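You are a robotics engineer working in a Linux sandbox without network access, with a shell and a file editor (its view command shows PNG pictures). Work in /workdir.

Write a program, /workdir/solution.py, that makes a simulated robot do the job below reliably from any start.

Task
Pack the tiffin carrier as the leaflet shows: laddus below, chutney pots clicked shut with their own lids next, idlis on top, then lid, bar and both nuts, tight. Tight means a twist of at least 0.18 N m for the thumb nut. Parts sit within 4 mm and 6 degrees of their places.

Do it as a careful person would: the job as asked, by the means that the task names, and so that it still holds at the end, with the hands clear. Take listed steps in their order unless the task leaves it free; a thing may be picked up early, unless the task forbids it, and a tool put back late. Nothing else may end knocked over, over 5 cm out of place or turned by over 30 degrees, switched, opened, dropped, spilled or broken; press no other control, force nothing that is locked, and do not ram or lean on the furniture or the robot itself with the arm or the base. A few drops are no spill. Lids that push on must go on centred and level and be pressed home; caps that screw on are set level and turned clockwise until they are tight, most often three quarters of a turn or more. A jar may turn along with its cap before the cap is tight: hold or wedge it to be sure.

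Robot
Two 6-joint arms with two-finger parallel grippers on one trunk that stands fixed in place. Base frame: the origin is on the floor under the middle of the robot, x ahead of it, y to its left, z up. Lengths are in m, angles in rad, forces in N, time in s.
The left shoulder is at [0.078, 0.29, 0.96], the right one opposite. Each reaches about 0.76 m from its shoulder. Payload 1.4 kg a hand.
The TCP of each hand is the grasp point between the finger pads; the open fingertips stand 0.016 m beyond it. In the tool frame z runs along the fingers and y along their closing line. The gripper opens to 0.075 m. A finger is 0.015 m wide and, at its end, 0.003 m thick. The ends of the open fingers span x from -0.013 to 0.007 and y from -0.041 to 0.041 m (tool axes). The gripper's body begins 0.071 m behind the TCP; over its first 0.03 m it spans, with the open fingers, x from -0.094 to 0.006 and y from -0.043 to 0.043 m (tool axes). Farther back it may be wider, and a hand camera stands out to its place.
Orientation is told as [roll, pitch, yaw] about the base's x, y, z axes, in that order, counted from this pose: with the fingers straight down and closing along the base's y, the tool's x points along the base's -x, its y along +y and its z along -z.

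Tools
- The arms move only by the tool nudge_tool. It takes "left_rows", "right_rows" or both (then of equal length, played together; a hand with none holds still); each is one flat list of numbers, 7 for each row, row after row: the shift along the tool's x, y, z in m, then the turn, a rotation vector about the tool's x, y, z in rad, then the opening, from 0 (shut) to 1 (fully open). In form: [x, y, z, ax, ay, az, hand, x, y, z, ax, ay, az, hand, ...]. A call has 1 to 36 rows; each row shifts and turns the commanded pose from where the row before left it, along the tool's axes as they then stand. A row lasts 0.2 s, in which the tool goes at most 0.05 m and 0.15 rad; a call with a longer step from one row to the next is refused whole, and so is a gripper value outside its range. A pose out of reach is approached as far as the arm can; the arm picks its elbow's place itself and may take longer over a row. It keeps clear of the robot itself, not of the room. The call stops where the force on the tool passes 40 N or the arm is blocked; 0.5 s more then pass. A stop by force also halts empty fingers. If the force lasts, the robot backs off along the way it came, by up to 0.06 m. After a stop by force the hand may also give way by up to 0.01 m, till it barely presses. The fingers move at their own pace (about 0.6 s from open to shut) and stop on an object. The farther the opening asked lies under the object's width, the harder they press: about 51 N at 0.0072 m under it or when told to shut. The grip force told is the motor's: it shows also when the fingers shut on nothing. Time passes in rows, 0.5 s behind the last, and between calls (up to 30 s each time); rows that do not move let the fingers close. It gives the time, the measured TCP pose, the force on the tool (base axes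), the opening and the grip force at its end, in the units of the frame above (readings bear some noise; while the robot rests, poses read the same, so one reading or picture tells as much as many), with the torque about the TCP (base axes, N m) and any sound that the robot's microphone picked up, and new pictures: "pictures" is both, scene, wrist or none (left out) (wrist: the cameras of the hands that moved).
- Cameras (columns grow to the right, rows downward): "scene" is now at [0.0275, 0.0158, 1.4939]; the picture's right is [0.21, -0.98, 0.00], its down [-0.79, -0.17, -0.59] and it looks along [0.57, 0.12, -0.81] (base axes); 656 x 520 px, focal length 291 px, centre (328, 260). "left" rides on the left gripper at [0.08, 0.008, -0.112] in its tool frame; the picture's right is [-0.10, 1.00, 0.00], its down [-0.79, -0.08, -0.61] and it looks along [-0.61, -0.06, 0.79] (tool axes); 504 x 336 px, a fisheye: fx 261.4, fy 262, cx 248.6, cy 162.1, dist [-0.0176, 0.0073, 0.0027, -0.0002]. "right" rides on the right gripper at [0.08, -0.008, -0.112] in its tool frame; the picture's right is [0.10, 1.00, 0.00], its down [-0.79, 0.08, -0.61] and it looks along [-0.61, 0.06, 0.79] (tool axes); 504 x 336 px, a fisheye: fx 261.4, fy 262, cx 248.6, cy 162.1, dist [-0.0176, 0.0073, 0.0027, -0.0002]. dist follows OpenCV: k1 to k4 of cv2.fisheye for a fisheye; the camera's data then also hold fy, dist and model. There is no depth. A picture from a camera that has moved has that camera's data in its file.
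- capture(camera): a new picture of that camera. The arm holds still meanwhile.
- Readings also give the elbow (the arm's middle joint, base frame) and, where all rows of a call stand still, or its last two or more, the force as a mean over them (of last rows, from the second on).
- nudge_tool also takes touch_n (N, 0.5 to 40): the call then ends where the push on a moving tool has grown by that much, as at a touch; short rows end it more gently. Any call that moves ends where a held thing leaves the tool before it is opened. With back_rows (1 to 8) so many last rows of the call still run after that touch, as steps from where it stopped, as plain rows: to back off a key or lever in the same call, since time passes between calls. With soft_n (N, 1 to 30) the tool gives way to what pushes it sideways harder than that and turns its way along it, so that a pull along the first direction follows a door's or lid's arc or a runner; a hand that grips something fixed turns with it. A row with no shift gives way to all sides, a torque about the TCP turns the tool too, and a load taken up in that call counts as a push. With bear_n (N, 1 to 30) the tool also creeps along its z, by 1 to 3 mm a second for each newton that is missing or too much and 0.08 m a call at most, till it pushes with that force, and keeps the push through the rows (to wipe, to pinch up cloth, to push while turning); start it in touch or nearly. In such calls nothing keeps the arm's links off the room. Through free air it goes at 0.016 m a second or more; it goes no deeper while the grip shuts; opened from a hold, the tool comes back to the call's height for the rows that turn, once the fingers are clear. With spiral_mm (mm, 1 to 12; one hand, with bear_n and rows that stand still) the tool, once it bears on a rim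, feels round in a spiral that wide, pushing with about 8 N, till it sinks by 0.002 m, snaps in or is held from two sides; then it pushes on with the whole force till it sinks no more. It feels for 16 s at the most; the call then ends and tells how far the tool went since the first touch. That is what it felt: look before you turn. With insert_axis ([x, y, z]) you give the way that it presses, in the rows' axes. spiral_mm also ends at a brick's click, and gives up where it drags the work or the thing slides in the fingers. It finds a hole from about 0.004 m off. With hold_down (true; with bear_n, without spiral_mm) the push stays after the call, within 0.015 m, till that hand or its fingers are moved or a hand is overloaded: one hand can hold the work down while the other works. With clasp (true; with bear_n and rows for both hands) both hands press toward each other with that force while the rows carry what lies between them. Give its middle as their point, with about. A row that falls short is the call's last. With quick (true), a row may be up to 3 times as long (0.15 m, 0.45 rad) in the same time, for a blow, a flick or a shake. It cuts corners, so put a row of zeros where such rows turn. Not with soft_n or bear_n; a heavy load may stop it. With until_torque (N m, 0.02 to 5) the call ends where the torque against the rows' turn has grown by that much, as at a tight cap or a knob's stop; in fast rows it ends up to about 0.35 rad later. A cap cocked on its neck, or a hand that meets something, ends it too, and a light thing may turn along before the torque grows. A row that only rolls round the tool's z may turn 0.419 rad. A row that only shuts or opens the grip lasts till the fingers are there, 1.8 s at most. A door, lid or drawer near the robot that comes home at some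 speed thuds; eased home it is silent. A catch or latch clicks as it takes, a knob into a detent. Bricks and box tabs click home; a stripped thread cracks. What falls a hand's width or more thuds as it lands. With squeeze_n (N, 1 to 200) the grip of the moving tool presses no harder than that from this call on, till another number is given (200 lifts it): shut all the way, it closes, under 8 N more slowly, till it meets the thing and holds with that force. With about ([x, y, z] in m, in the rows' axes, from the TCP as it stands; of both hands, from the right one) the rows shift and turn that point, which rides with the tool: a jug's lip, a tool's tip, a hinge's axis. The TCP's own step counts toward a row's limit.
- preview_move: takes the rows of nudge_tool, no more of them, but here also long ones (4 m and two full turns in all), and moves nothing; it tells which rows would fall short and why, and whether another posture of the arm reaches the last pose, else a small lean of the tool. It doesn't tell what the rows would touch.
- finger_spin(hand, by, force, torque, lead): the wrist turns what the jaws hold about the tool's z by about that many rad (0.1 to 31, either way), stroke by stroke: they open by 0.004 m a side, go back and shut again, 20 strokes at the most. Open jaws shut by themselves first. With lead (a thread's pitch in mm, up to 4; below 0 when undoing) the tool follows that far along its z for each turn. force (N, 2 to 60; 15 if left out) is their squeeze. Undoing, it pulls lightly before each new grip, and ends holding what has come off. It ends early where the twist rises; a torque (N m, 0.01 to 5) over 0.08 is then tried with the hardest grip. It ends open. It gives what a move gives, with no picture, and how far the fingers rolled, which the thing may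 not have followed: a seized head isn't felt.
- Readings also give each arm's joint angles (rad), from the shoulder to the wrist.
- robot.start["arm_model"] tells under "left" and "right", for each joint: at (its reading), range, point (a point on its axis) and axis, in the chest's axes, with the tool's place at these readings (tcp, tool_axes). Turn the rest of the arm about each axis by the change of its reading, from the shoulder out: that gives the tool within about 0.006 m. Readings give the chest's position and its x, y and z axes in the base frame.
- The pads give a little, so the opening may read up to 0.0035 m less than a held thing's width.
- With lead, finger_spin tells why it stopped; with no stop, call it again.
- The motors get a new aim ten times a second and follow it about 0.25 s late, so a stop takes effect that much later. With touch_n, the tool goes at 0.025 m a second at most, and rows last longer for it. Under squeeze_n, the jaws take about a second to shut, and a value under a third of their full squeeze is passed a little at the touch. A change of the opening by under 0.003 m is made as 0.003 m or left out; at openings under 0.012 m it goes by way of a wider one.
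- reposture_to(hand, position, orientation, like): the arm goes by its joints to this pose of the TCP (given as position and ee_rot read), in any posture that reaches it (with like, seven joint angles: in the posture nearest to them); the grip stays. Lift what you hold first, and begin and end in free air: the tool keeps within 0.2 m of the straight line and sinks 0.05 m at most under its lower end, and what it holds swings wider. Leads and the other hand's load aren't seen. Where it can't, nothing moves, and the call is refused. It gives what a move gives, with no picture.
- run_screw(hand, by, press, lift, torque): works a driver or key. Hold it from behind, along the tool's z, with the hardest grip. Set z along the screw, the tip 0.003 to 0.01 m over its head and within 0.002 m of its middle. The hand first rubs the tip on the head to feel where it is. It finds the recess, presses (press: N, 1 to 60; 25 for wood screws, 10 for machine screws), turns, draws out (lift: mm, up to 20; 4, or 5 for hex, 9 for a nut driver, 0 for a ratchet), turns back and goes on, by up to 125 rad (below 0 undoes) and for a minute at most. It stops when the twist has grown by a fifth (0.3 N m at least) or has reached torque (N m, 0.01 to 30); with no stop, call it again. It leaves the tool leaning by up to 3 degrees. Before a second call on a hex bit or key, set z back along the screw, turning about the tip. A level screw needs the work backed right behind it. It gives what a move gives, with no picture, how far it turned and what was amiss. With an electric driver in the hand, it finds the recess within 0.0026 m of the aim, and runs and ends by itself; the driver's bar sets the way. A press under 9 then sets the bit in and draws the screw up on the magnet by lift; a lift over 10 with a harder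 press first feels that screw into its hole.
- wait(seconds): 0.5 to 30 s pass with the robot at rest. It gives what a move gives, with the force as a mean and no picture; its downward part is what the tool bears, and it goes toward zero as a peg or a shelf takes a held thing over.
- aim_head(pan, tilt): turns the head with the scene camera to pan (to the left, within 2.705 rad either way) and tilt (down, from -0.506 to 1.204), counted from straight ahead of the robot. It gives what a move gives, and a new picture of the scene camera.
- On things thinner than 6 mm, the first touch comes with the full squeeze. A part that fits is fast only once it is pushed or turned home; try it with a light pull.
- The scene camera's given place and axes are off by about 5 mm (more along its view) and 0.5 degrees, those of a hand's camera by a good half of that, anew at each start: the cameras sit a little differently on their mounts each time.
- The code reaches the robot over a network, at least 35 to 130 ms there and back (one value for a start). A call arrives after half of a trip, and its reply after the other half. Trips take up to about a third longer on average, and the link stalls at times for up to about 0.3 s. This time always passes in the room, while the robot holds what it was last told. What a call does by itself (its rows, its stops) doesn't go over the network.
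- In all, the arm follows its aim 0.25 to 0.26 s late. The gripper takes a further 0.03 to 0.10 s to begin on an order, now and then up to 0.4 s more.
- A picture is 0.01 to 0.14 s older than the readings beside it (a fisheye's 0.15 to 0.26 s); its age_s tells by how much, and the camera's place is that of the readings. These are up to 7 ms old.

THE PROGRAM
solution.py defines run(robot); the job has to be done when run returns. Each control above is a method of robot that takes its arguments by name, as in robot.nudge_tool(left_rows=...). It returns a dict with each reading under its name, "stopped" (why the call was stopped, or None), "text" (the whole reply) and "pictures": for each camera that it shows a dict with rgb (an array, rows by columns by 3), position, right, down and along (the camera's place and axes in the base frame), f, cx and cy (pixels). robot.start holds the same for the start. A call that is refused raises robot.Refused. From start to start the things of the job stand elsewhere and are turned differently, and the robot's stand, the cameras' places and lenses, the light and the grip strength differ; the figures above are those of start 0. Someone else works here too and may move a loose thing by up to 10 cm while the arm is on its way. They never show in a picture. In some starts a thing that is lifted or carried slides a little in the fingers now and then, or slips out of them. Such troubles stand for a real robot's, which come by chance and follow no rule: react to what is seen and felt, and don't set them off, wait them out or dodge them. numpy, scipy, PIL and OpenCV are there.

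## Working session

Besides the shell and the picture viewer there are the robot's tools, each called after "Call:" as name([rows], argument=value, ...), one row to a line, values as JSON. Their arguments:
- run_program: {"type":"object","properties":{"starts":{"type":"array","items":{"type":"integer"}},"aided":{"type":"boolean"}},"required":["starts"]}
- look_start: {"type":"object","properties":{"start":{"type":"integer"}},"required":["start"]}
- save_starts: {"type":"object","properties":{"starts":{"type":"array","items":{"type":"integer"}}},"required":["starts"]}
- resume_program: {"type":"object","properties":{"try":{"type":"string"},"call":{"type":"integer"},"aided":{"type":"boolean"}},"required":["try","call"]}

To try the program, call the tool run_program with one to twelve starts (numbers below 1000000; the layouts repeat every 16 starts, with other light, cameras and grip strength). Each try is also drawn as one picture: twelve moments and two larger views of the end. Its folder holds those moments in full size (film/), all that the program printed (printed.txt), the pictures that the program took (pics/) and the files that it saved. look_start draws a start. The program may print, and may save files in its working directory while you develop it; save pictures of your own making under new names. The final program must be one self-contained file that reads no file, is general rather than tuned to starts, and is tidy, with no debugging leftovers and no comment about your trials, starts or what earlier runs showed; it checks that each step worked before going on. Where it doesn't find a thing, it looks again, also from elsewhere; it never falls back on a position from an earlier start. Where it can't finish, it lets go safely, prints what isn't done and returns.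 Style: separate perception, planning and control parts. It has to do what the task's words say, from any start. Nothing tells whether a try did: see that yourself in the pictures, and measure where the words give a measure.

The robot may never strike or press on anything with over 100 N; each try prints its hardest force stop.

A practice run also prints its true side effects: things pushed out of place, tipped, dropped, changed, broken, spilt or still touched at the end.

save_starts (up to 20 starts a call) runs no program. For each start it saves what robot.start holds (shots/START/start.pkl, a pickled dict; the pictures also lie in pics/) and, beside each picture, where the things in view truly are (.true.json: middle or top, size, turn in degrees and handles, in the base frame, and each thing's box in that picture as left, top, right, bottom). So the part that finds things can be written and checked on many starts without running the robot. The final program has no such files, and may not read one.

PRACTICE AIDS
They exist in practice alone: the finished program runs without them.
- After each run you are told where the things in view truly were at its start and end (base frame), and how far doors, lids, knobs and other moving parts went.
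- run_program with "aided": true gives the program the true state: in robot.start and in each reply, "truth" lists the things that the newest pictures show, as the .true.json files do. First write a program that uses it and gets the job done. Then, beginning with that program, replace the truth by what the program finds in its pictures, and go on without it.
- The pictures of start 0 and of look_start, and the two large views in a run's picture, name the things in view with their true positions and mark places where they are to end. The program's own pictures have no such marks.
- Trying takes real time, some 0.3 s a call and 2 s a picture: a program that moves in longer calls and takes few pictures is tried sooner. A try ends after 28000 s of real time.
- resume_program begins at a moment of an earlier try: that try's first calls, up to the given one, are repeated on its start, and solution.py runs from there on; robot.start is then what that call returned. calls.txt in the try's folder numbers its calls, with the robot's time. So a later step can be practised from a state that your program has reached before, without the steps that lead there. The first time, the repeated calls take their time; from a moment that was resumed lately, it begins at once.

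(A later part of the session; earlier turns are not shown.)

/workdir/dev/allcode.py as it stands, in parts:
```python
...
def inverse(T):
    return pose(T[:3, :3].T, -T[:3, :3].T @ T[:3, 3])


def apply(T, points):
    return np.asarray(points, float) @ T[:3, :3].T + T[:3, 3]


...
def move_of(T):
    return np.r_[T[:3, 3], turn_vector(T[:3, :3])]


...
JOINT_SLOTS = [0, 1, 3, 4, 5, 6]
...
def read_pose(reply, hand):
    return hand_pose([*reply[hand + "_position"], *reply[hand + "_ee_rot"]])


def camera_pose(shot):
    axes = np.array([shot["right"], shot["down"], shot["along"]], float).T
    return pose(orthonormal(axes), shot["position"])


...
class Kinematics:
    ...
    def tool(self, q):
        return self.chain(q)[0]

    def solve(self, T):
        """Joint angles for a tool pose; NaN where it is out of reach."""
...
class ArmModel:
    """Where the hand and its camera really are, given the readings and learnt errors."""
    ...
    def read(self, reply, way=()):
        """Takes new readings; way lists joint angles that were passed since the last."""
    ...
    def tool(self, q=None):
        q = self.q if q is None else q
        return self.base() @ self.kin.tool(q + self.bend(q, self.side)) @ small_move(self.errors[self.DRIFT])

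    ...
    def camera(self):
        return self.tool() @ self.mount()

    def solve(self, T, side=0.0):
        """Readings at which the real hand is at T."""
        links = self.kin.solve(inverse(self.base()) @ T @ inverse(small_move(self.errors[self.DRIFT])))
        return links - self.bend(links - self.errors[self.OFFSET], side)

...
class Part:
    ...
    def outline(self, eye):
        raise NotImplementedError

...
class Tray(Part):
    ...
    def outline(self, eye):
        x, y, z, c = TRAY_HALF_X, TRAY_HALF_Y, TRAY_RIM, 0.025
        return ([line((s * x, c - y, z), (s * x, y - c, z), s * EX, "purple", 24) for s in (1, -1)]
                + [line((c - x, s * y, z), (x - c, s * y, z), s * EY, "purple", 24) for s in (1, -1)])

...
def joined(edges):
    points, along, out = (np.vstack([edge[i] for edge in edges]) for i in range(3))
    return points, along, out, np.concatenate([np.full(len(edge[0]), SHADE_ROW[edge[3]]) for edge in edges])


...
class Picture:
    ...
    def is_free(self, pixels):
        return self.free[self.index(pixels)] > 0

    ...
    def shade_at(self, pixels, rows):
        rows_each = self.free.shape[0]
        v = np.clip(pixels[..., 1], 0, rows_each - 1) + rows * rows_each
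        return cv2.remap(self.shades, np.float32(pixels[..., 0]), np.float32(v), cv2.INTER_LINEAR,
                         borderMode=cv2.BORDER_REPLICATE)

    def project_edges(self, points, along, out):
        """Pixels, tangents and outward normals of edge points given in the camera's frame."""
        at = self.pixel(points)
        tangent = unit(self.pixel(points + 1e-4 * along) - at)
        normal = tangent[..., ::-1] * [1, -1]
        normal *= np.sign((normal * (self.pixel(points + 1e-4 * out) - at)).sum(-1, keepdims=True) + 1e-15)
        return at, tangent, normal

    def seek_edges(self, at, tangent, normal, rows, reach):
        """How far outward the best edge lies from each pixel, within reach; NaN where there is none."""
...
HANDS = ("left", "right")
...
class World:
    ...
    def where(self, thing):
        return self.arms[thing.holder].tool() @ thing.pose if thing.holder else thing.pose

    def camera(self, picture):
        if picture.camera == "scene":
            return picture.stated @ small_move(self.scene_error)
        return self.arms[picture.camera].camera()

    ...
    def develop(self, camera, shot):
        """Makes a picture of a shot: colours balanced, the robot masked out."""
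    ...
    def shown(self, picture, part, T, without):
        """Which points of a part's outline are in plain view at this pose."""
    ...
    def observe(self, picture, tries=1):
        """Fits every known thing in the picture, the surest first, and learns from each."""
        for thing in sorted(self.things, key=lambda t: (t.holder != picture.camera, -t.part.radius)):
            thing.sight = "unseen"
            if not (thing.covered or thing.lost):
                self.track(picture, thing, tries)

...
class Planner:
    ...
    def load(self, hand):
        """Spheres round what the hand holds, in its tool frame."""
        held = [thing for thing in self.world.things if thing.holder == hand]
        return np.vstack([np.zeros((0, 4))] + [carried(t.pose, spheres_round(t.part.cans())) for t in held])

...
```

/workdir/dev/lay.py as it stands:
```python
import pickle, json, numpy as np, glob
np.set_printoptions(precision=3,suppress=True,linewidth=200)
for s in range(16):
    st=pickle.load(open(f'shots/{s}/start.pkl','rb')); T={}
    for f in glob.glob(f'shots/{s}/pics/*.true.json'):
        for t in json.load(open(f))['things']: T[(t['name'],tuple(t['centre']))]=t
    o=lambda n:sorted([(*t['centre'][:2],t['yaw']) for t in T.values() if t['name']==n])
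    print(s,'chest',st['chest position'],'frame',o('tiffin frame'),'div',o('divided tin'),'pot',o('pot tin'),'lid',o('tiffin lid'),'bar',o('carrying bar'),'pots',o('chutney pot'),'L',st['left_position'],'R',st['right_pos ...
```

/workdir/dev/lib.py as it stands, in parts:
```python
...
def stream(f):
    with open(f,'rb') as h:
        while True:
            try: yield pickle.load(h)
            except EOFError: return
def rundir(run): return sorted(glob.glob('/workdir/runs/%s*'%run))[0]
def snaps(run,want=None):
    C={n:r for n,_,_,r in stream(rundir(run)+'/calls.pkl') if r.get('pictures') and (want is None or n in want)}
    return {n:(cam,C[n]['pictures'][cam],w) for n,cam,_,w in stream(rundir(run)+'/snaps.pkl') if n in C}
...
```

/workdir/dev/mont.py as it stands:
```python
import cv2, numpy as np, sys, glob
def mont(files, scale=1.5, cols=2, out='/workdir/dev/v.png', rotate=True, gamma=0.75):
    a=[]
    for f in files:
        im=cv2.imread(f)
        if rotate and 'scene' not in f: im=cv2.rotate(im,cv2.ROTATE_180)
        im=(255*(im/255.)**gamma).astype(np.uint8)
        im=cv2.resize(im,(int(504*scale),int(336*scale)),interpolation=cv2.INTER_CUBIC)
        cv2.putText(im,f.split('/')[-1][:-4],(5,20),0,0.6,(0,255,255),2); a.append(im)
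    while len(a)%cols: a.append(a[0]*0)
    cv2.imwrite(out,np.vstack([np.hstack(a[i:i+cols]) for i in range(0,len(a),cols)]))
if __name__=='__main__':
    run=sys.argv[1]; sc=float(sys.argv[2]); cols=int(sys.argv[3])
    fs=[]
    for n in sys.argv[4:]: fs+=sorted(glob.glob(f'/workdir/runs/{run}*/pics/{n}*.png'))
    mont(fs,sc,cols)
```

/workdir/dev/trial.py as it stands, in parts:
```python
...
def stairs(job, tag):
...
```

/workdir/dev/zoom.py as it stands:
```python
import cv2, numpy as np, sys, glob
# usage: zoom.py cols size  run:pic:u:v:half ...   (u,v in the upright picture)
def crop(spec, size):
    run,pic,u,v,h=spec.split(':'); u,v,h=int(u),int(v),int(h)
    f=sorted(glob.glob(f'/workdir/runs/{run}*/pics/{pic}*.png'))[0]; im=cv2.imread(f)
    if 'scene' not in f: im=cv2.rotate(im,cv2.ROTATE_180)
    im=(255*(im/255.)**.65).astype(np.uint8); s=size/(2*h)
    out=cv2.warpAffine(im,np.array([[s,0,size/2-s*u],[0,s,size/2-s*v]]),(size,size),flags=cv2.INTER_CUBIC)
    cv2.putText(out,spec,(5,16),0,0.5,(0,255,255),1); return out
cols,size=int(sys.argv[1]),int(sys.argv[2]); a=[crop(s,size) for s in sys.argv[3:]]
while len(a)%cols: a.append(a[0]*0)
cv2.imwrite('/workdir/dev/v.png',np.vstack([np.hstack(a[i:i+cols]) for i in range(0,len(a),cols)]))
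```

```bash
cd /workdir && cat > /tmp/m4.py <<'EOF'
exec(open('/workdir/dev/lib.py').read())
np.set_printoptions(precision=1)
kin,out=pickle.load(open(rundir('010')+'/stairs.pkl','rb'))
d=np.array([1,1,-1,1,1,1])
i=1
while i<len(out) and out[i][0].startswith('pulse'):
    print(out[i][0],out[i][1],' | '.join(' '.join('%5.1f'%v for v in (o[4]-o[2])*1e3*d*np.sign(o[1])) for o in out[i:i+3])); i+=3
for name,t,b,aim,q in out[i:]:
    print(name,(q-t)*1e3,(kin.tool(q)-kin.tool(t))[:3,3]*1e3)
EOF
python3 /tmp/m4.py; tail -5 runs/010_start6/calls.txt
```

```text
pulse1 1.0   0.3   0.1  -0.2  -0.2   1.0   0.6 |  -0.3   0.0   0.0  -0.0   0.1   1.4 |   0.0   0.0  -0.0   0.0   0.0   0.0
pulse1 -1.0   0.4   0.1  -0.2  -0.2   0.9   0.3 |   0.2   0.0   0.1  -0.0  -0.0   0.2 |  -0.2  -0.0  -0.1   0.0   0.0  -0.2
pulse1 1.2   1.8   0.5   0.4   1.4   1.0   1.8 |  -0.2  -1.0  -1.2  -1.4  -0.7  -0.2 |   0.0   0.7   1.0   1.5   0.1   0.0
pulse1 -1.2   1.1   0.8   0.7   1.4   0.2   0.0 |  -0.2   0.1  -0.2  -0.2   0.0  -0.2 |  -0.0  -0.0   0.0  -0.0  -0.0  -0.0
pulse1 1.4   0.5   0.6  -0.5   2.2  -0.5  -0.4 |   0.5  -0.1  -0.1   0.0   0.0   0.6 |   0.1   0.4   0.3   0.5   0.1   0.9
pulse1 -1.4  -0.4   0.0  -0.3  -0.2   0.0  -0.3 |  -0.4   0.1  -0.4  -0.3   0.0  -0.3 |   0.3  -0.1  -0.2   0.0  -0.0   0.2
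pulse1 1.6   1.5   1.0  -0.3   1.7   1.8   3.9 |   3.3   1.2  -0.7   1.8   1.5   2.9 |   2.1   0.6   0.5  -0.0   0.9   4.1
pulse1 -1.6   0.2   0.6   0.5   0.3   0.4   0.1 |  -0.6   0.6  -0.4   2.0   0.4   1.4 |  -0.5   0.1   0.2  -0.1   0.1   1.2
pulse1 1.8   3.3   4.9   0.9   4.4   3.5   9.1 |   1.9   4.8  -0.6   3.3   2.8   4.9 |   3.7   1.1   0.8   2.9   2.5   5.5
pulse1 -1.8  -0.5   1.6   0.7   1.9   0.7   1.4 |   0.6   0.0  -0.3  -0.2   0.1   0.9 |  -0.2   2.7   0.4   3.3   1.0  -0.2
pulse1 2.0   2.5   9.0   0.6   7.3   4.3   7.7 |   1.7   6.9   0.1   5.9   2.7   3.5 |  -0.1   6.6   0.9   5.8   2.7   5.3
pulse1 -2.0  -3.3   4.5   0.2   3.6   0.3   1.9 |   0.8   1.9   0.4   2.3   4.3   2.2 |   1.5   2.8   1.6   5.2   3.4   4.0
pulse1 2.3   2.7  15.9   0.6  10.4   5.8   6.5 |   1.8   5.9   0.9   5.6   4.4   5.6 |   0.4   8.8   1.2   5.6   5.1   8.4
pulse1 -2.3   1.6  11.4   4.2   8.2   5.4   6.5 |   1.4   3.9   1.4   4.6   4.1   7.4 |  -0.3  10.8   6.9   7.9   5.3   4.6
pulse2 1.0   1.5  -0.6  -1.8  -0.0   0.1   2.4 |   2.4   0.0  -0.3  -0.2   0.1   2.4 |   0.5   0.3   0.9   1.6   0.0   1.4
pulse2 -1.0   1.0   0.4   0.7   0.5  -0.1  -0.8 |  -0.5  -0.0  -0.1   0.0   0.0   1.2 |   0.5   0.0   0.1  -0.0  -0.0  -1.2
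pulse2 1.1   1.6  -0.2  -0.2   0.1   0.2   0.1 |   1.1   0.3   0.7   0.1   0.2   2.9 |   0.2   0.5   1.0   1.3   0.1   0.5
pulse2 -1.1   1.5   0.5   0.8   0.4   1.6  -0.4 |   0.2   0.2  -0.1   1.2   0.0   0.1 |   0.2   0.0   0.1  -0.0  -0.0   0.2
pulse2 1.2   0.9   3.6  -0.7   6.5   2.5   7.7 |   2.0   0.4   0.5   1.7   3.2   3.8 |   1.3   4.3   1.0   7.0   0.1   2.5
pulse2 -1.2  -0.5   1.9   0.7   0.2   1.4   0.4 |   1.5   1.7   1.8   1.7   1.4   0.4 |  -0.1   2.0  -0.1  -0.3   0.2   0.1
pulse2 1.35   3.2   5.0  -0.8   4.6   1.9   3.2 |   2.5   4.5   1.0   5.5  -0.1   2.7 |   0.9   4.5   0.7   6.9   0.7   4.6
pulse2 -1.35   0.6   5.2   0.9   3.3   1.8   0.5 |  -2.9   5.7   2.8   5.5  -0.7   0.9 |  -0.2   5.4   3.2   4.9   0.6  -0.1
pulse2 1.5   5.5   9.8  -0.2   7.5   5.5  10.6 |   4.8   8.5   0.5   7.8   6.6   9.9 |   4.7  10.2   1.2   8.1   4.9   8.4
pulse2 -1.5  -0.6   5.5   0.1   4.2   2.9   0.8 |  -0.5   4.8   1.1   5.9   5.5   3.1 |  -0.1   7.7   2.2   7.1   4.7   2.0
dither1_16 [ 1.9 -0.3  4.4 -0.6  1.1  3.2] [-1.   0.4 -1. ]
dither1_16 [ 2.8 -1.7  3.4  1.2  0.5  4.2] [-1.3  0.8 -0.3]
dither1_16 [ 3.2 -1.1  8.2  1.2  0.9  3.8] [-2.5  0.6 -1.6]
dither1_16 [ 3.5 -1.8  7.1 -0.1  1.5  4.8] [-1.9  0.7 -1.2]
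dither1_16 [ 3.1 -1.4  2.7  0.5 -0.5  2.9] [-1.1  1.1 -0.2]
dither1_16 [ 4.6 -3.9  3.7 -2.1  2.   4.9] [-0.7  1.3  0.4]
dither1_16 [ 2.6 -1.1  6.8 -0.6  2.2  5.4] [-1.7  0.4 -1.3]
dither1_16 [ 4.3 -3.   5.8 -1.3  2.4  5.5] [-1.4  1.  -0.4]
dither1_32 [  2.6 -10.5   6.3  -5.5  -4.1   0.9] [-0.6  1.5  1.8]
dither1_32 [  3.5 -13.5   5.4  -7.3  -2.7  -1. ] [-0.1  1.6  3. ]
dither1_32 [  1.5 -11.5   3.2  -4.1   1.5   1.5] [-0.   0.4  3. ]
dither1_32 [  3.9 -14.4   8.4  -7.8  -0.7  -0.6] [-0.6  1.3  2.6]
dither1_32 [  3.  -14.7   6.7  -7.3   0.1  -1.3] [-0.2  1.   3.2]
dither1_32 [  1.4 -10.2   7.1  -6.3  -3.1  -0.6] [-0.5  0.9  1.6]
dither1_32 [ 0.8 -9.8  5.2 -4.  -4.3 -1.1] [-0.6  0.8  1.9]
dither1_32 [-0.4 -9.1  2.7 -4.2 -1.6 -4.6] [ 0.3 -0.   2.3]
dither2_16 [3.  2.9 3.7 1.9 5.4 6.5] [-1.4  0.1 -1.8]
dither2_16 [1.4 2.2 1.8 2.  2.2 3. ] [-0.9  0.  -1.1]
dither2_16 [ 2.9 -1.2  5.5 -0.1  5.1  3.5] [-1.3 -0.  -1. ]
dither2_16 [ 0.5 -1.5  5.3 -1.8  3.7  4.5] [-0.8 -0.4 -0.8]
dither2_16 [-0.1 -2.2  1.7  1.   0.7  3.4] [-0.6 -0.2  0.3]
dither2_16 [ 2.4 -0.7  3.6  1.5  2.9  6.7] [-1.4  0.4 -0.7]
dither2_16 [ 3.4 -0.3  3.3  1.4  4.   5.9] [-1.3  0.4 -0.7]
dither2_16 [ 3.2 -1.   4.7  1.7  3.8  6. ] [-1.7  0.4 -0.8]
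106 252.6 s nudge_tool
107 260.1 s nudge_tool
108 267.5 s nudge_tool
109 274.8 s nudge_tool
110 282.2 s nudge_tool
```

```bash
cd /workdir && python3 dev/mont.py 008 1.0 3 115 124 132 134 136 138 142 144 147
```

```text
(no output)
```

View /workdir/dev/v.png

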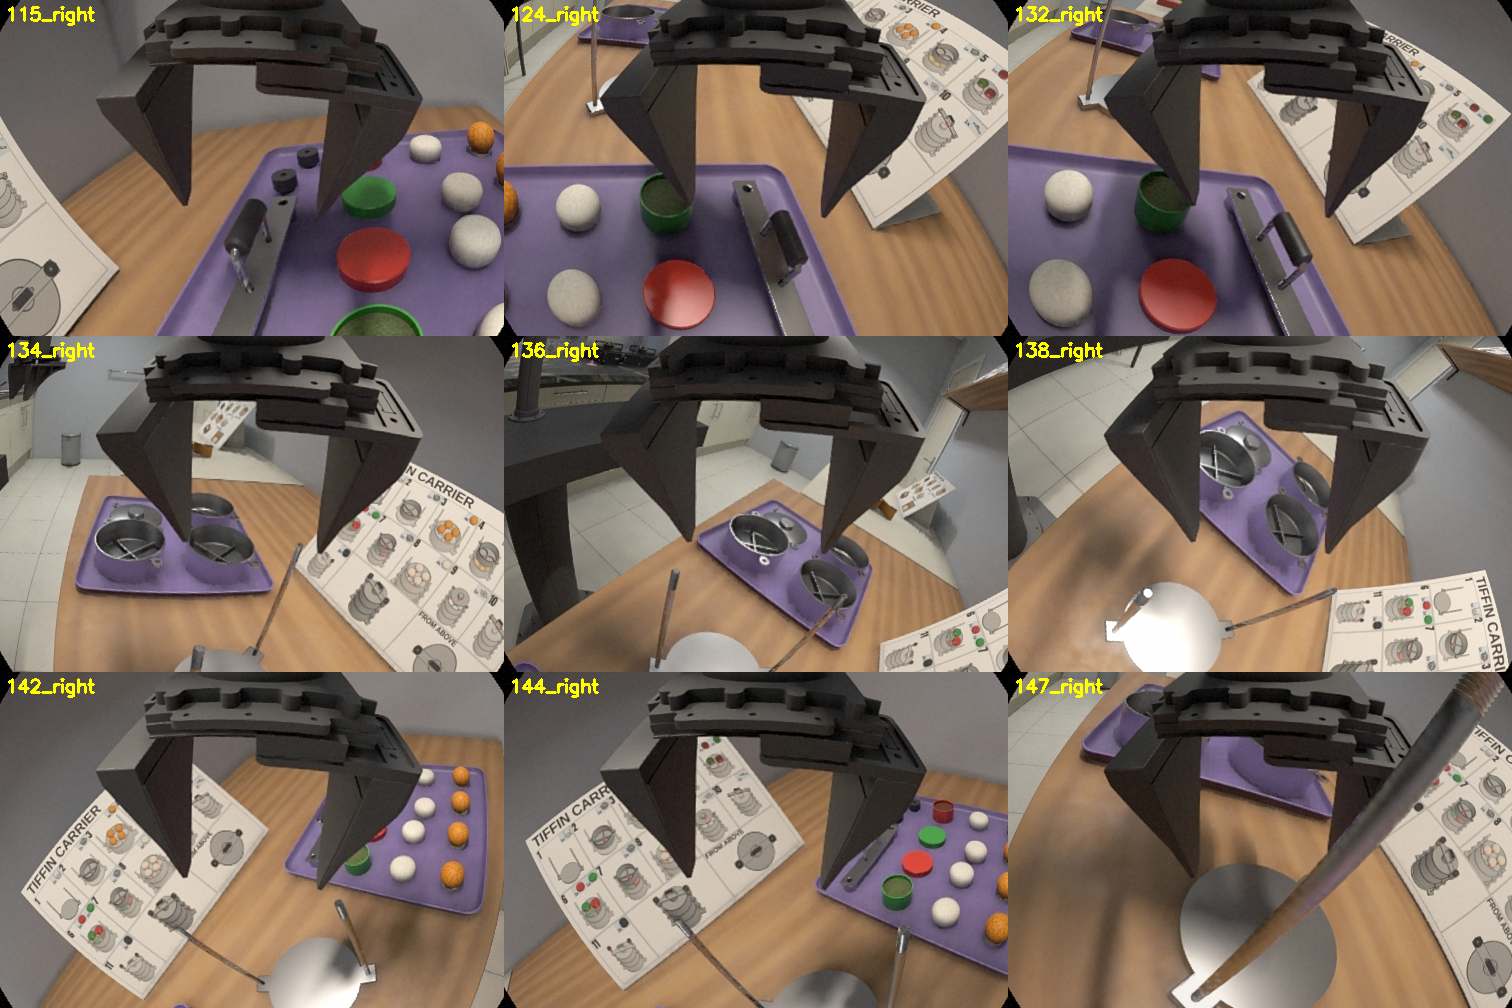

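```bash
cd /workdir && python3 dev/zoom.py 4 370 008:138:130:265:30 008:136:172:245:25 008:142:340:240:25 008:144:400:268:25 008:115:290:180:40 008:115:250:240:70 008:124:245:200:30 008:132:270:240:70 008:136:262:222:18 008:134:155:226:18 008:147:190:315:40 008:138:115:292:25
```

```text
(no output)
```

View /workdir/dev/v.png

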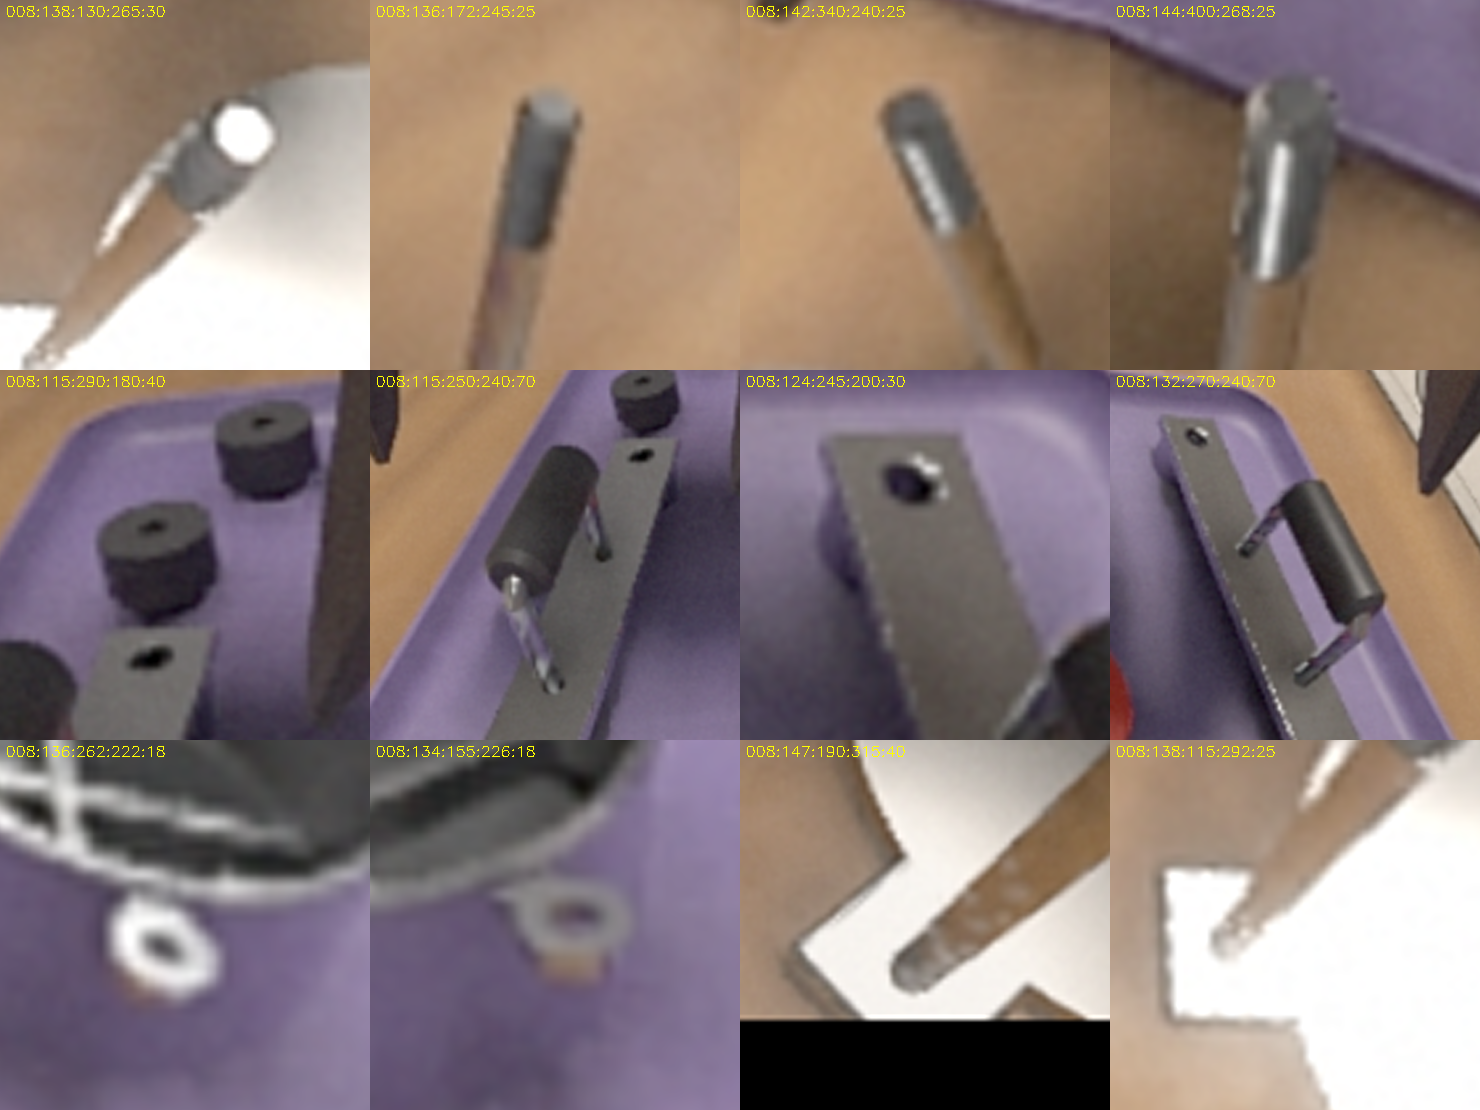

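```bash
cd /workdir && cat > /tmp/m5.py <<'EOF'
exec(open('/workdir/dev/lib.py').read())
np.set_printoptions(precision=1)
st=pickle.load(open(rundir('008')+'/start.pkl','rb')); arms={h:ArmModel(st,h) for h in HANDS}
rows=[]
for n,name,kw,r in stream(rundir('008')+'/calls.pkl'):
    if name=='capture':
        h=kw['camera']; s=r['pictures'][h]; a=arms[h]; T=camera_pose(s)@inverse(a.stated_mount); k=a.kin
        raw=np.array(last[h+'_joint angles'])[JOINT_SLOTS]
        rows.append((a.q[2]*k.sign[2]+k.zero[2]+np.pi/2,n,h[0],move_of(inverse(read_pose(last,h))@T)*1e3,(k.solve(T)-raw)*1e3,(k.solve(read_pose(last,h))-raw)*1e3,s.get('age_s')))
    else:
        last=r
        for a in arms.values(): a.read(r)
for r in sorted(rows,key=lambda r:r[0])[::2]: print('%.2f'%r[0],*r[1:])
print({k:v for k,v in s.items() if k!='rgb'})
EOF
python3 /tmp/m5.py
```

```text
0.32 31 r [1.  0.3 0.4 1.4 1.5 0.1] [ 1.6  1.5  1.1  2.3 -0.2  1.5] [-0.2  3.  -3.4  3.4 -0.4 -0.3] 0.233
0.35 76 l [-0.2 -0.   0.2 -0.1  0.3 -1.2] [ 1.2 -0.   3.  -3.2  0.1  1.3] [ 1.1 -2.4  6.9 -4.9 -0.   0.1] 0.214
0.39 64 l [ 0.2  0.5  0.2 -0.5  0.8 -1.3] [ 0.   1.5 -1.2 -1.1  0.5  1. ] [ 0.9 -1.5  3.9 -3.3 -0.4  0.6] 0.213
0.43 117 r [0.7 0.8 0.4 1.3 1.6 0.4] [ 0.6  5.2 -8.   4.1  0.2  0.8] [-0.8 -4.2  8.8 -5.4  0.6 -1.1] 0.219
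0.45 99 r [ 0.1 -2.   0.1  1.7  0.5 -0.5] [ -1.6  10.7 -22.7  10.3   1.6  -1.3] [-0.1 -1.9  3.  -1.5  0.8  0.7] 0.242
0.57 49 l [ 0.3  0.4  0.2  0.2  1.6 -0.7] [ 0.2  2.3 -3.4  1.1  1.   1.9] [ 0.4 -1.4  2.7 -1.7 -0.5  1.3] 0.2
0.63 110 r [ 1.2 -2.2  0.2  1.1  0.5 -1. ] [ -2.2   8.6 -14.3   2.8   0.7  -2.7] [ 0.1 -3.6  6.3 -5.3  0.8  0.3] 0.219
0.70 35 r [ 0.9  0.7  0.2 -0.3  2.3 -1.5] [ 1.7  5.2 -8.2  3.9 -1.4  0.9] [ 1.3  0.6 -1.3  2.1  0.7  2.2] 0.22
0.80 120 r [ 0.4 -1.8  0.1  1.4 -0.1 -1.5] [-1.5  1.9 -3.4  1.8  0.7 -3.2] [ 1.4  1.3 -0.3  1.1  0.5  1.5] 0.24
0.82 13 r [ 0.2 -1.7  0.   1.9  1.5 -1. ] [ -0.1   6.9 -10.2   1.3   1.6  -1. ] [ 0.2  0.6 -0.2 -0.8 -0.1 -0.1] 0.238
0.96 66 l [-0.3  0.3  0.3  0.7  0.9 -0.6] [-0.5  0.7 -1.6 -0.1 -0.3  1.3] [ 0.3 -2.4  3.6 -3.3  0.5  1.4] 0.194
1.02 54 l [-0.1 -0.2  0.1  0.7 -0.7 -1.5] [ 1.4 -0.2  0.2 -2.5 -0.4  1.6] [ 1.4  0.  -0.6 -1.1  0.1  0.1] 0.22
1.09 33 r [-0.3 -0.9  0.4  1.4  0.6 -1.3] [-0.1  2.2  0.7 -0.5  1.6 -1.9] [ 1.1 -0.6  3.5 -1.2  0.7  0.6] 0.226
1.10 20 r [-0.1 -0.3  0.2  0.4  0.1 -0.9] [-0.7  1.7 -1.2  0.9  0.7  0.1] [-0.4  0.9 -0.6  1.1  0.3  1.3] 0.229
1.22 24 r [-0.3 -0.   0.2  1.6  1.1 -1. ] [-0.   1.5  0.7  0.2  1.3 -0.6] [-0.6 -1.   4.2 -2.  -0.3 -0.1] 0.235
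1.32 40 l [-0.   0.3  0.1 -0.3  0.9 -0.5] [-0.5 -0.1  0.6 -0.6  0.7  1.8] [ 0.2 -1.2  2.1 -1.9  0.5  1.9] 0.215
1.37 9 r [-0.2 -0.2  0.1  1.3  2.2 -0.1] [-0.4  1.3 -0.  -0.4  0.5 -1.2] [-0.3 -1.5  3.7 -3.6 -0.7 -1. ] 0.239
1.42 56 l [ 0.1  0.7  0.6 -0.4  1.8  0.3] [ 0.2  2.4 -1.9  0.1  1.8  1.9] [-1.1 -0.1  1.1  0.9 -0.4  0.6] 0.21
1.57 68 l [ 0.4  1.   0.   0.1  0.7 -0.1] [-1.3  3.  -3.4 -0.1  0.6  0.1] [ 0.1  0.3  1.6 -3.1  0.7  1.3] 0.214
1.82 60 l [ 0.4 -0.4  0.4 -0.3  0.8 -1.1] [ 1.6  2.1 -0.6 -2.5  0.6  2.5] [ 1.  -0.2  2.  -3.3  1.1  0.8] 0.213
1.91 18 r [ 2.1  0.9  0.5  0.5  1.7 -1.2] [ 3.1  6.7 -3.3 -1.6 -0.4  3.2] [-1.  -0.7  2.8 -1.8 -0.4  0.3] 0.246
1.98 47 l [ 0.5  0.7  0.8  0.2  0.6 -1.4] [-0.2  2.1 -3.  -2.  -0.1 -0.4] [ 1.  -2.6  0.5 -1.2  0.  -0.6] 0.214
2.16 15 r [ 0.3 -1.9  0.7  1.4  1.9 -0.8] [-1.1  6.2 -3.  -2.9 -0.4 -0.9] [-0.5 -0.2  3.5 -1.9 -2.1  0.4] 0.22
{'position': array([ 0.4, -0.1,  0.9]), 'right': array([-0.9, -0. , -0.5]), 'down': array([-0.3,  0.8,  0.5]), 'along': array([ 0.4,  0.6, -0.7]), 'f': 261.4, 'cx': 248.6, 'cy': 162.1, 'fy': 262.0, 'dist': array([-0.,  0.,  0., -0.]), 'model': 'fisheye', 'age_s': 0.225}
```

```bash
cd /workdir
cat > /tmp/c1.py <<'EOF'
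exec(open('/workdir/dev/lib.py').read())
import collections
S=snaps('008'); acc=collections.defaultdict(list)
for n,(cam,shot,w) in S.items():
    if cam=='scene' or n in(31,): continue
    p=w.develop(cam,shot); w.observe(p,2)
    for t in w.things:
        if t.sight!='seen': continue
        T=w.where(t); sh=w.shown(p,t.part,T,[t]); T=inverse(w.camera(p))@T
        X,D,O,rows=(a[sh] for a in joined(t.part.outline(inverse(T)[:3,3])))
        if len(X)<3: continue
        at,ta,nn=p.project_edges(apply(T,X),D@T[:3,:3].T,O@T[:3,:3].T); off=p.seek_edges(at,ta,nn,rows,2.0); ok=(np.abs(off)<1)&p.is_free(at)
        e=at[ok]+off[ok,None]*nn[ok]
        if ok.sum(): acc[t.part.name]+=list((p.shade_at((e-nn[ok])[:,None],rows[ok,None])-p.shade_at((e+nn[ok])[:,None],rows[ok,None]))[:,0]/2)
for k,v in acc.items(): print(k,len(v),np.percentile(v,[5,20,50,80]))
EOF
python3 /tmp/c1.py; python3 dev/lay.py | head -40
```

```text
tray 1235 [10.95 15.3  20.33 22.85]
frame 891 [ 4.77  8.72 12.65 15.6 ]
laddu 886 [ 9.66 16.52 27.39 39.02]
idli 1138 [ 3.79  6.79  9.68 11.35]
red pot lid 477 [ 9.75 14.77 36.93 42.55]
green pot lid 389 [ 6.32  8.71 25.84 28.96]
red pot 316 [ 6.34  9.97 14.59 18.58]
green pot 500 [ 3.86  6.28 10.79 16.65]
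bar 725 [ 4.07  6.05  8.19 11.47]
nut 22 [ 3.04  3.4  12.29 26.32]
tin 4007 [ 4.18  6.36  9.27 16.98]
lid 799 [ 3.42  6.1   8.91 11.84]
0 chest [0.0001, 0.0, 0.9599] frame [(0.545, 0.167, -90.0)] div [(0.475, 0.415, -49.0), (0.627, 0.417, -47.0)] pot [(0.625, 0.561, -39.0)] lid [(0.473, 0.559, -41.0)] bar [(0.65, -0.11, -95.0)] pots [(0.563, -0.261, -95.0), (0.583, -0.046, -95.0)] L [0.2993, 0.1439, 1.0276] R [0.2647, -0.053, 0.9649]
1 chest [-0.0, -0.0001, 0.9601] frame [(0.384, 0.082, -9.0)] div [(0.347, 0.379, -43.0), (0.498, 0.397, -41.0)] pot [(0.481, 0.54, -33.0)] lid [(0.33, 0.522, -35.0)] bar [(0.493, -0.122, -89.0)] pots [(0.419, -0.065, -89.0), (0.423, -0.281, -89.0)] L [0.3053, 0.1377, 0.9639] R [0.2491, -0.1041, 1.0156]
2 chest [0.0001, -0.0002, 0.9602] frame [(0.47, 0.076, 45.0)] div [(0.424, 0.318, -50.0), (0.576, 0.318, -48.0)] pot [(0.576, 0.462, -40.0)] lid [(0.424, 0.462, -42.0)] bar [(0.607, -0.171, -81.0)] pots [(0.526, -0.125, -81.0), (0.561, -0.339, -81.0)] L [0.3223, 0.0919, 0.9648] R [0.3026, -0.1392, 0.9643]
3 chest [-0.0001, 0.0, 0.9601] frame [(0.578, -0.034, 155.0)] div [(0.449, 0.213, -51.0), (0.601, 0.209, -49.0)] pot [(0.605, 0.353, -41.0)] lid [(0.453, 0.357, -43.0)] bar [(0.589, -0.262, -89.0)] pots [(0.515, -0.206, -89.0), (0.519, -0.422, -89.0)] L [0.2726, 0.0378, 0.9665] R [0.2184, -0.5106, 0.9614]
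4 chest [-0.0, 0.0, 0.9599] frame [(0.505, 0.0, -128.0)] div [(0.451, 0.237, -42.0), (0.602, 0.258, -40.0)] pot [(0.582, 0.4, -32.0)] lid [(0.431, 0.379, -34.0)] bar [(0.607, -0.249, -96.0)] pots [(0.519, -0.399, -96.0), (0.54, -0.184, -96.0)] L [0.2651, 0.0611, 1.0073] R [0.2267, -0.5015, 0.9609]
5 chest [-0.0, 0.0001, 0.9601] frame [(0.497, 0.016, 149.0)] div [(0.414, 0.25, -54.0), (0.565, 0.239, -52.0)] pot [(0.576, 0.382, -44.0)] lid [(0.424, 0.393, -46.0)] bar [(0.601, -0.214, -80.0)] pots [(0.519, -0.17, -80.0), (0.556, -0.382, -80.0)] L [0.3168, 0.0999, 0.9652] R [0.23, -0.4945, 0.9619]
6 chest [0.0002, 0.0001, 0.9603] frame [(0.538, -0.036, 34.0)] div [(0.464, 0.215, -58.0), (0.615, 0.195, -56.0)] pot [(0.634, 0.337, -48.0)] lid [(0.484, 0.358, -50.0)] bar [(0.649, -0.271, -86.0)] pots [(0.572, -0.218, -86.0), (0.587, -0.434, -86.0)] L [0.2692, 0.0216, 0.995] R [0.2167, -0.5139, 1.0154]
7 chest [-0.0001, -0.0, 0.9599] frame [(0.482, 0.057, -87.0)] div [(0.434, 0.372, -58.0), (0.585, 0.352, -56.0)] pot [(0.604, 0.494, -48.0)] lid [(0.454, 0.515, -50.0)] bar [(0.606, -0.174, -93.0)] pots [(0.526, -0.328, -93.0), (0.536, -0.113, -93.0)] L [0.3109, 0.1186, 0.9902] R [0.3389, -0.2035, 0.965]
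8 chest [-0.0, -0.0002, 0.9599] frame [(0.57, 0.011, -111.0)] div [(0.441, 0.267, -52.0), (0.593, 0.262, -50.0)] pot [(0.597, 0.406, -42.0)] lid [(0.445, 0.411, -44.0)] bar [(0.623, -0.231, -95.0)] pots [(0.537, -0.382, -95.0), (0.555, -0.167, -95.0)] L [0.3206, 0.087, 0.966] R [0.2364, -0.4904, 1.0111]
9 chest [-0.0, 0.0002, 0.9599] frame [(0.498, 0.151, 89.0)] div [(0.368, 0.382, -52.0), (0.52, 0.375, -50.0)] pot [(0.526, 0.519, -42.0)] lid [(0.374, 0.526, -44.0)] bar [(0.544, -0.116, -89.0)] pots [(0.47, -0.06, -89.0), (0.474, -0.276, -89.0)] L [0.3008, 0.1461, 1.0157] R [0.3108, -0.1178, 0.9651]
10 chest [0.0001, -0.0001, 0.9601] frame [(0.431, 0.106, -62.0)] div [(0.387, 0.318, -49.0), (0.539, 0.322, -47.0)] pot [(0.536, 0.466, -39.0)] lid [(0.384, 0.462, -41.0)] bar [(0.557, -0.148, -86.0)] pots [(0.48, -0.095, -86.0), (0.496, -0.311, -86.0)] L [0.3115, 0.1198, 0.9907] R [0.2574, -0.4647, 0.9617]
11 chest [0.0001, -0.0, 0.9601] frame [(0.441, 0.14, -127.0)] div [(0.396, 0.367, -47.0), (0.547, 0.376, -45.0)] pot [(0.54, 0.519, -37.0)] lid [(0.388, 0.511, -39.0)] bar [(0.558, -0.125, -91.0)] pots [(0.481, -0.282, -91.0), (0.486, -0.066, -91.0)] L [0.3103, 0.126, 0.9644] R [0.3185, -0.0974, 0.9655]
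12 chest [-0.0, 0.0, 0.9599] frame [(0.52, 0.136, 16.0)] div [(0.421, 0.416, -61.0), (0.57, 0.387, -59.0)] pot [(0.598, 0.528, -51.0)] lid [(0.448, 0.557, -53.0)] bar [(0.597, -0.126, -87.0)] pots [(0.521, -0.072, -87.0), (0.532, -0.287, -87.0)] L [0.2935, 0.1604, 1.0227] R [0.2576, -0.08, 0.9995]
13 chest [-0.0, -0.0001, 0.96] frame [(0.445, 0.164, 53.0)] div [(0.364, 0.404, -52.0), (0.516, 0.399, -50.0)] pot [(0.521, 0.543, -42.0)] lid [(0.369, 0.548, -44.0)] bar [(0.577, -0.072, -90.0)] pots [(0.504, -0.014, -90.0), (0.505, -0.23, -90.0)] L [0.3145, 0.2426, 0.9636] R [0.3179, -0.0967, 0.9656]
14 chest [0.0, -0.0, 0.96] frame [(0.528, 0.015, 11.0)] div [(0.351, 0.227, -54.0), (0.503, 0.217, -52.0)] pot [(0.512, 0.361, -44.0)] lid [(0.361, 0.371, -46.0)] bar [(0.56, -0.222, -96.0)] pots [(0.471, -0.371, -96.0), (0.493, -0.157, -96.0)] L [0.2719, 0.0433, 0.9661] R [0.3246, -0.2238, 1.0089]
15 chest [-0.0001, 0.0001, 0.9598] frame [(0.444, 0.153, -6.0)] div [(0.347, 0.382, -51.0), (0.499, 0.379, -49.0)] pot [(0.501, 0.523, -41.0)] lid [(0.349, 0.526, -43.0)] bar [(0.556, -0.121, -97.0)] pots [(0.464, -0.268, -97.0), (0.491, -0.054, -97.0)] L [0.349, 0.192, 0.9649] R [0.2689, -0.0645, 0.9634]
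```

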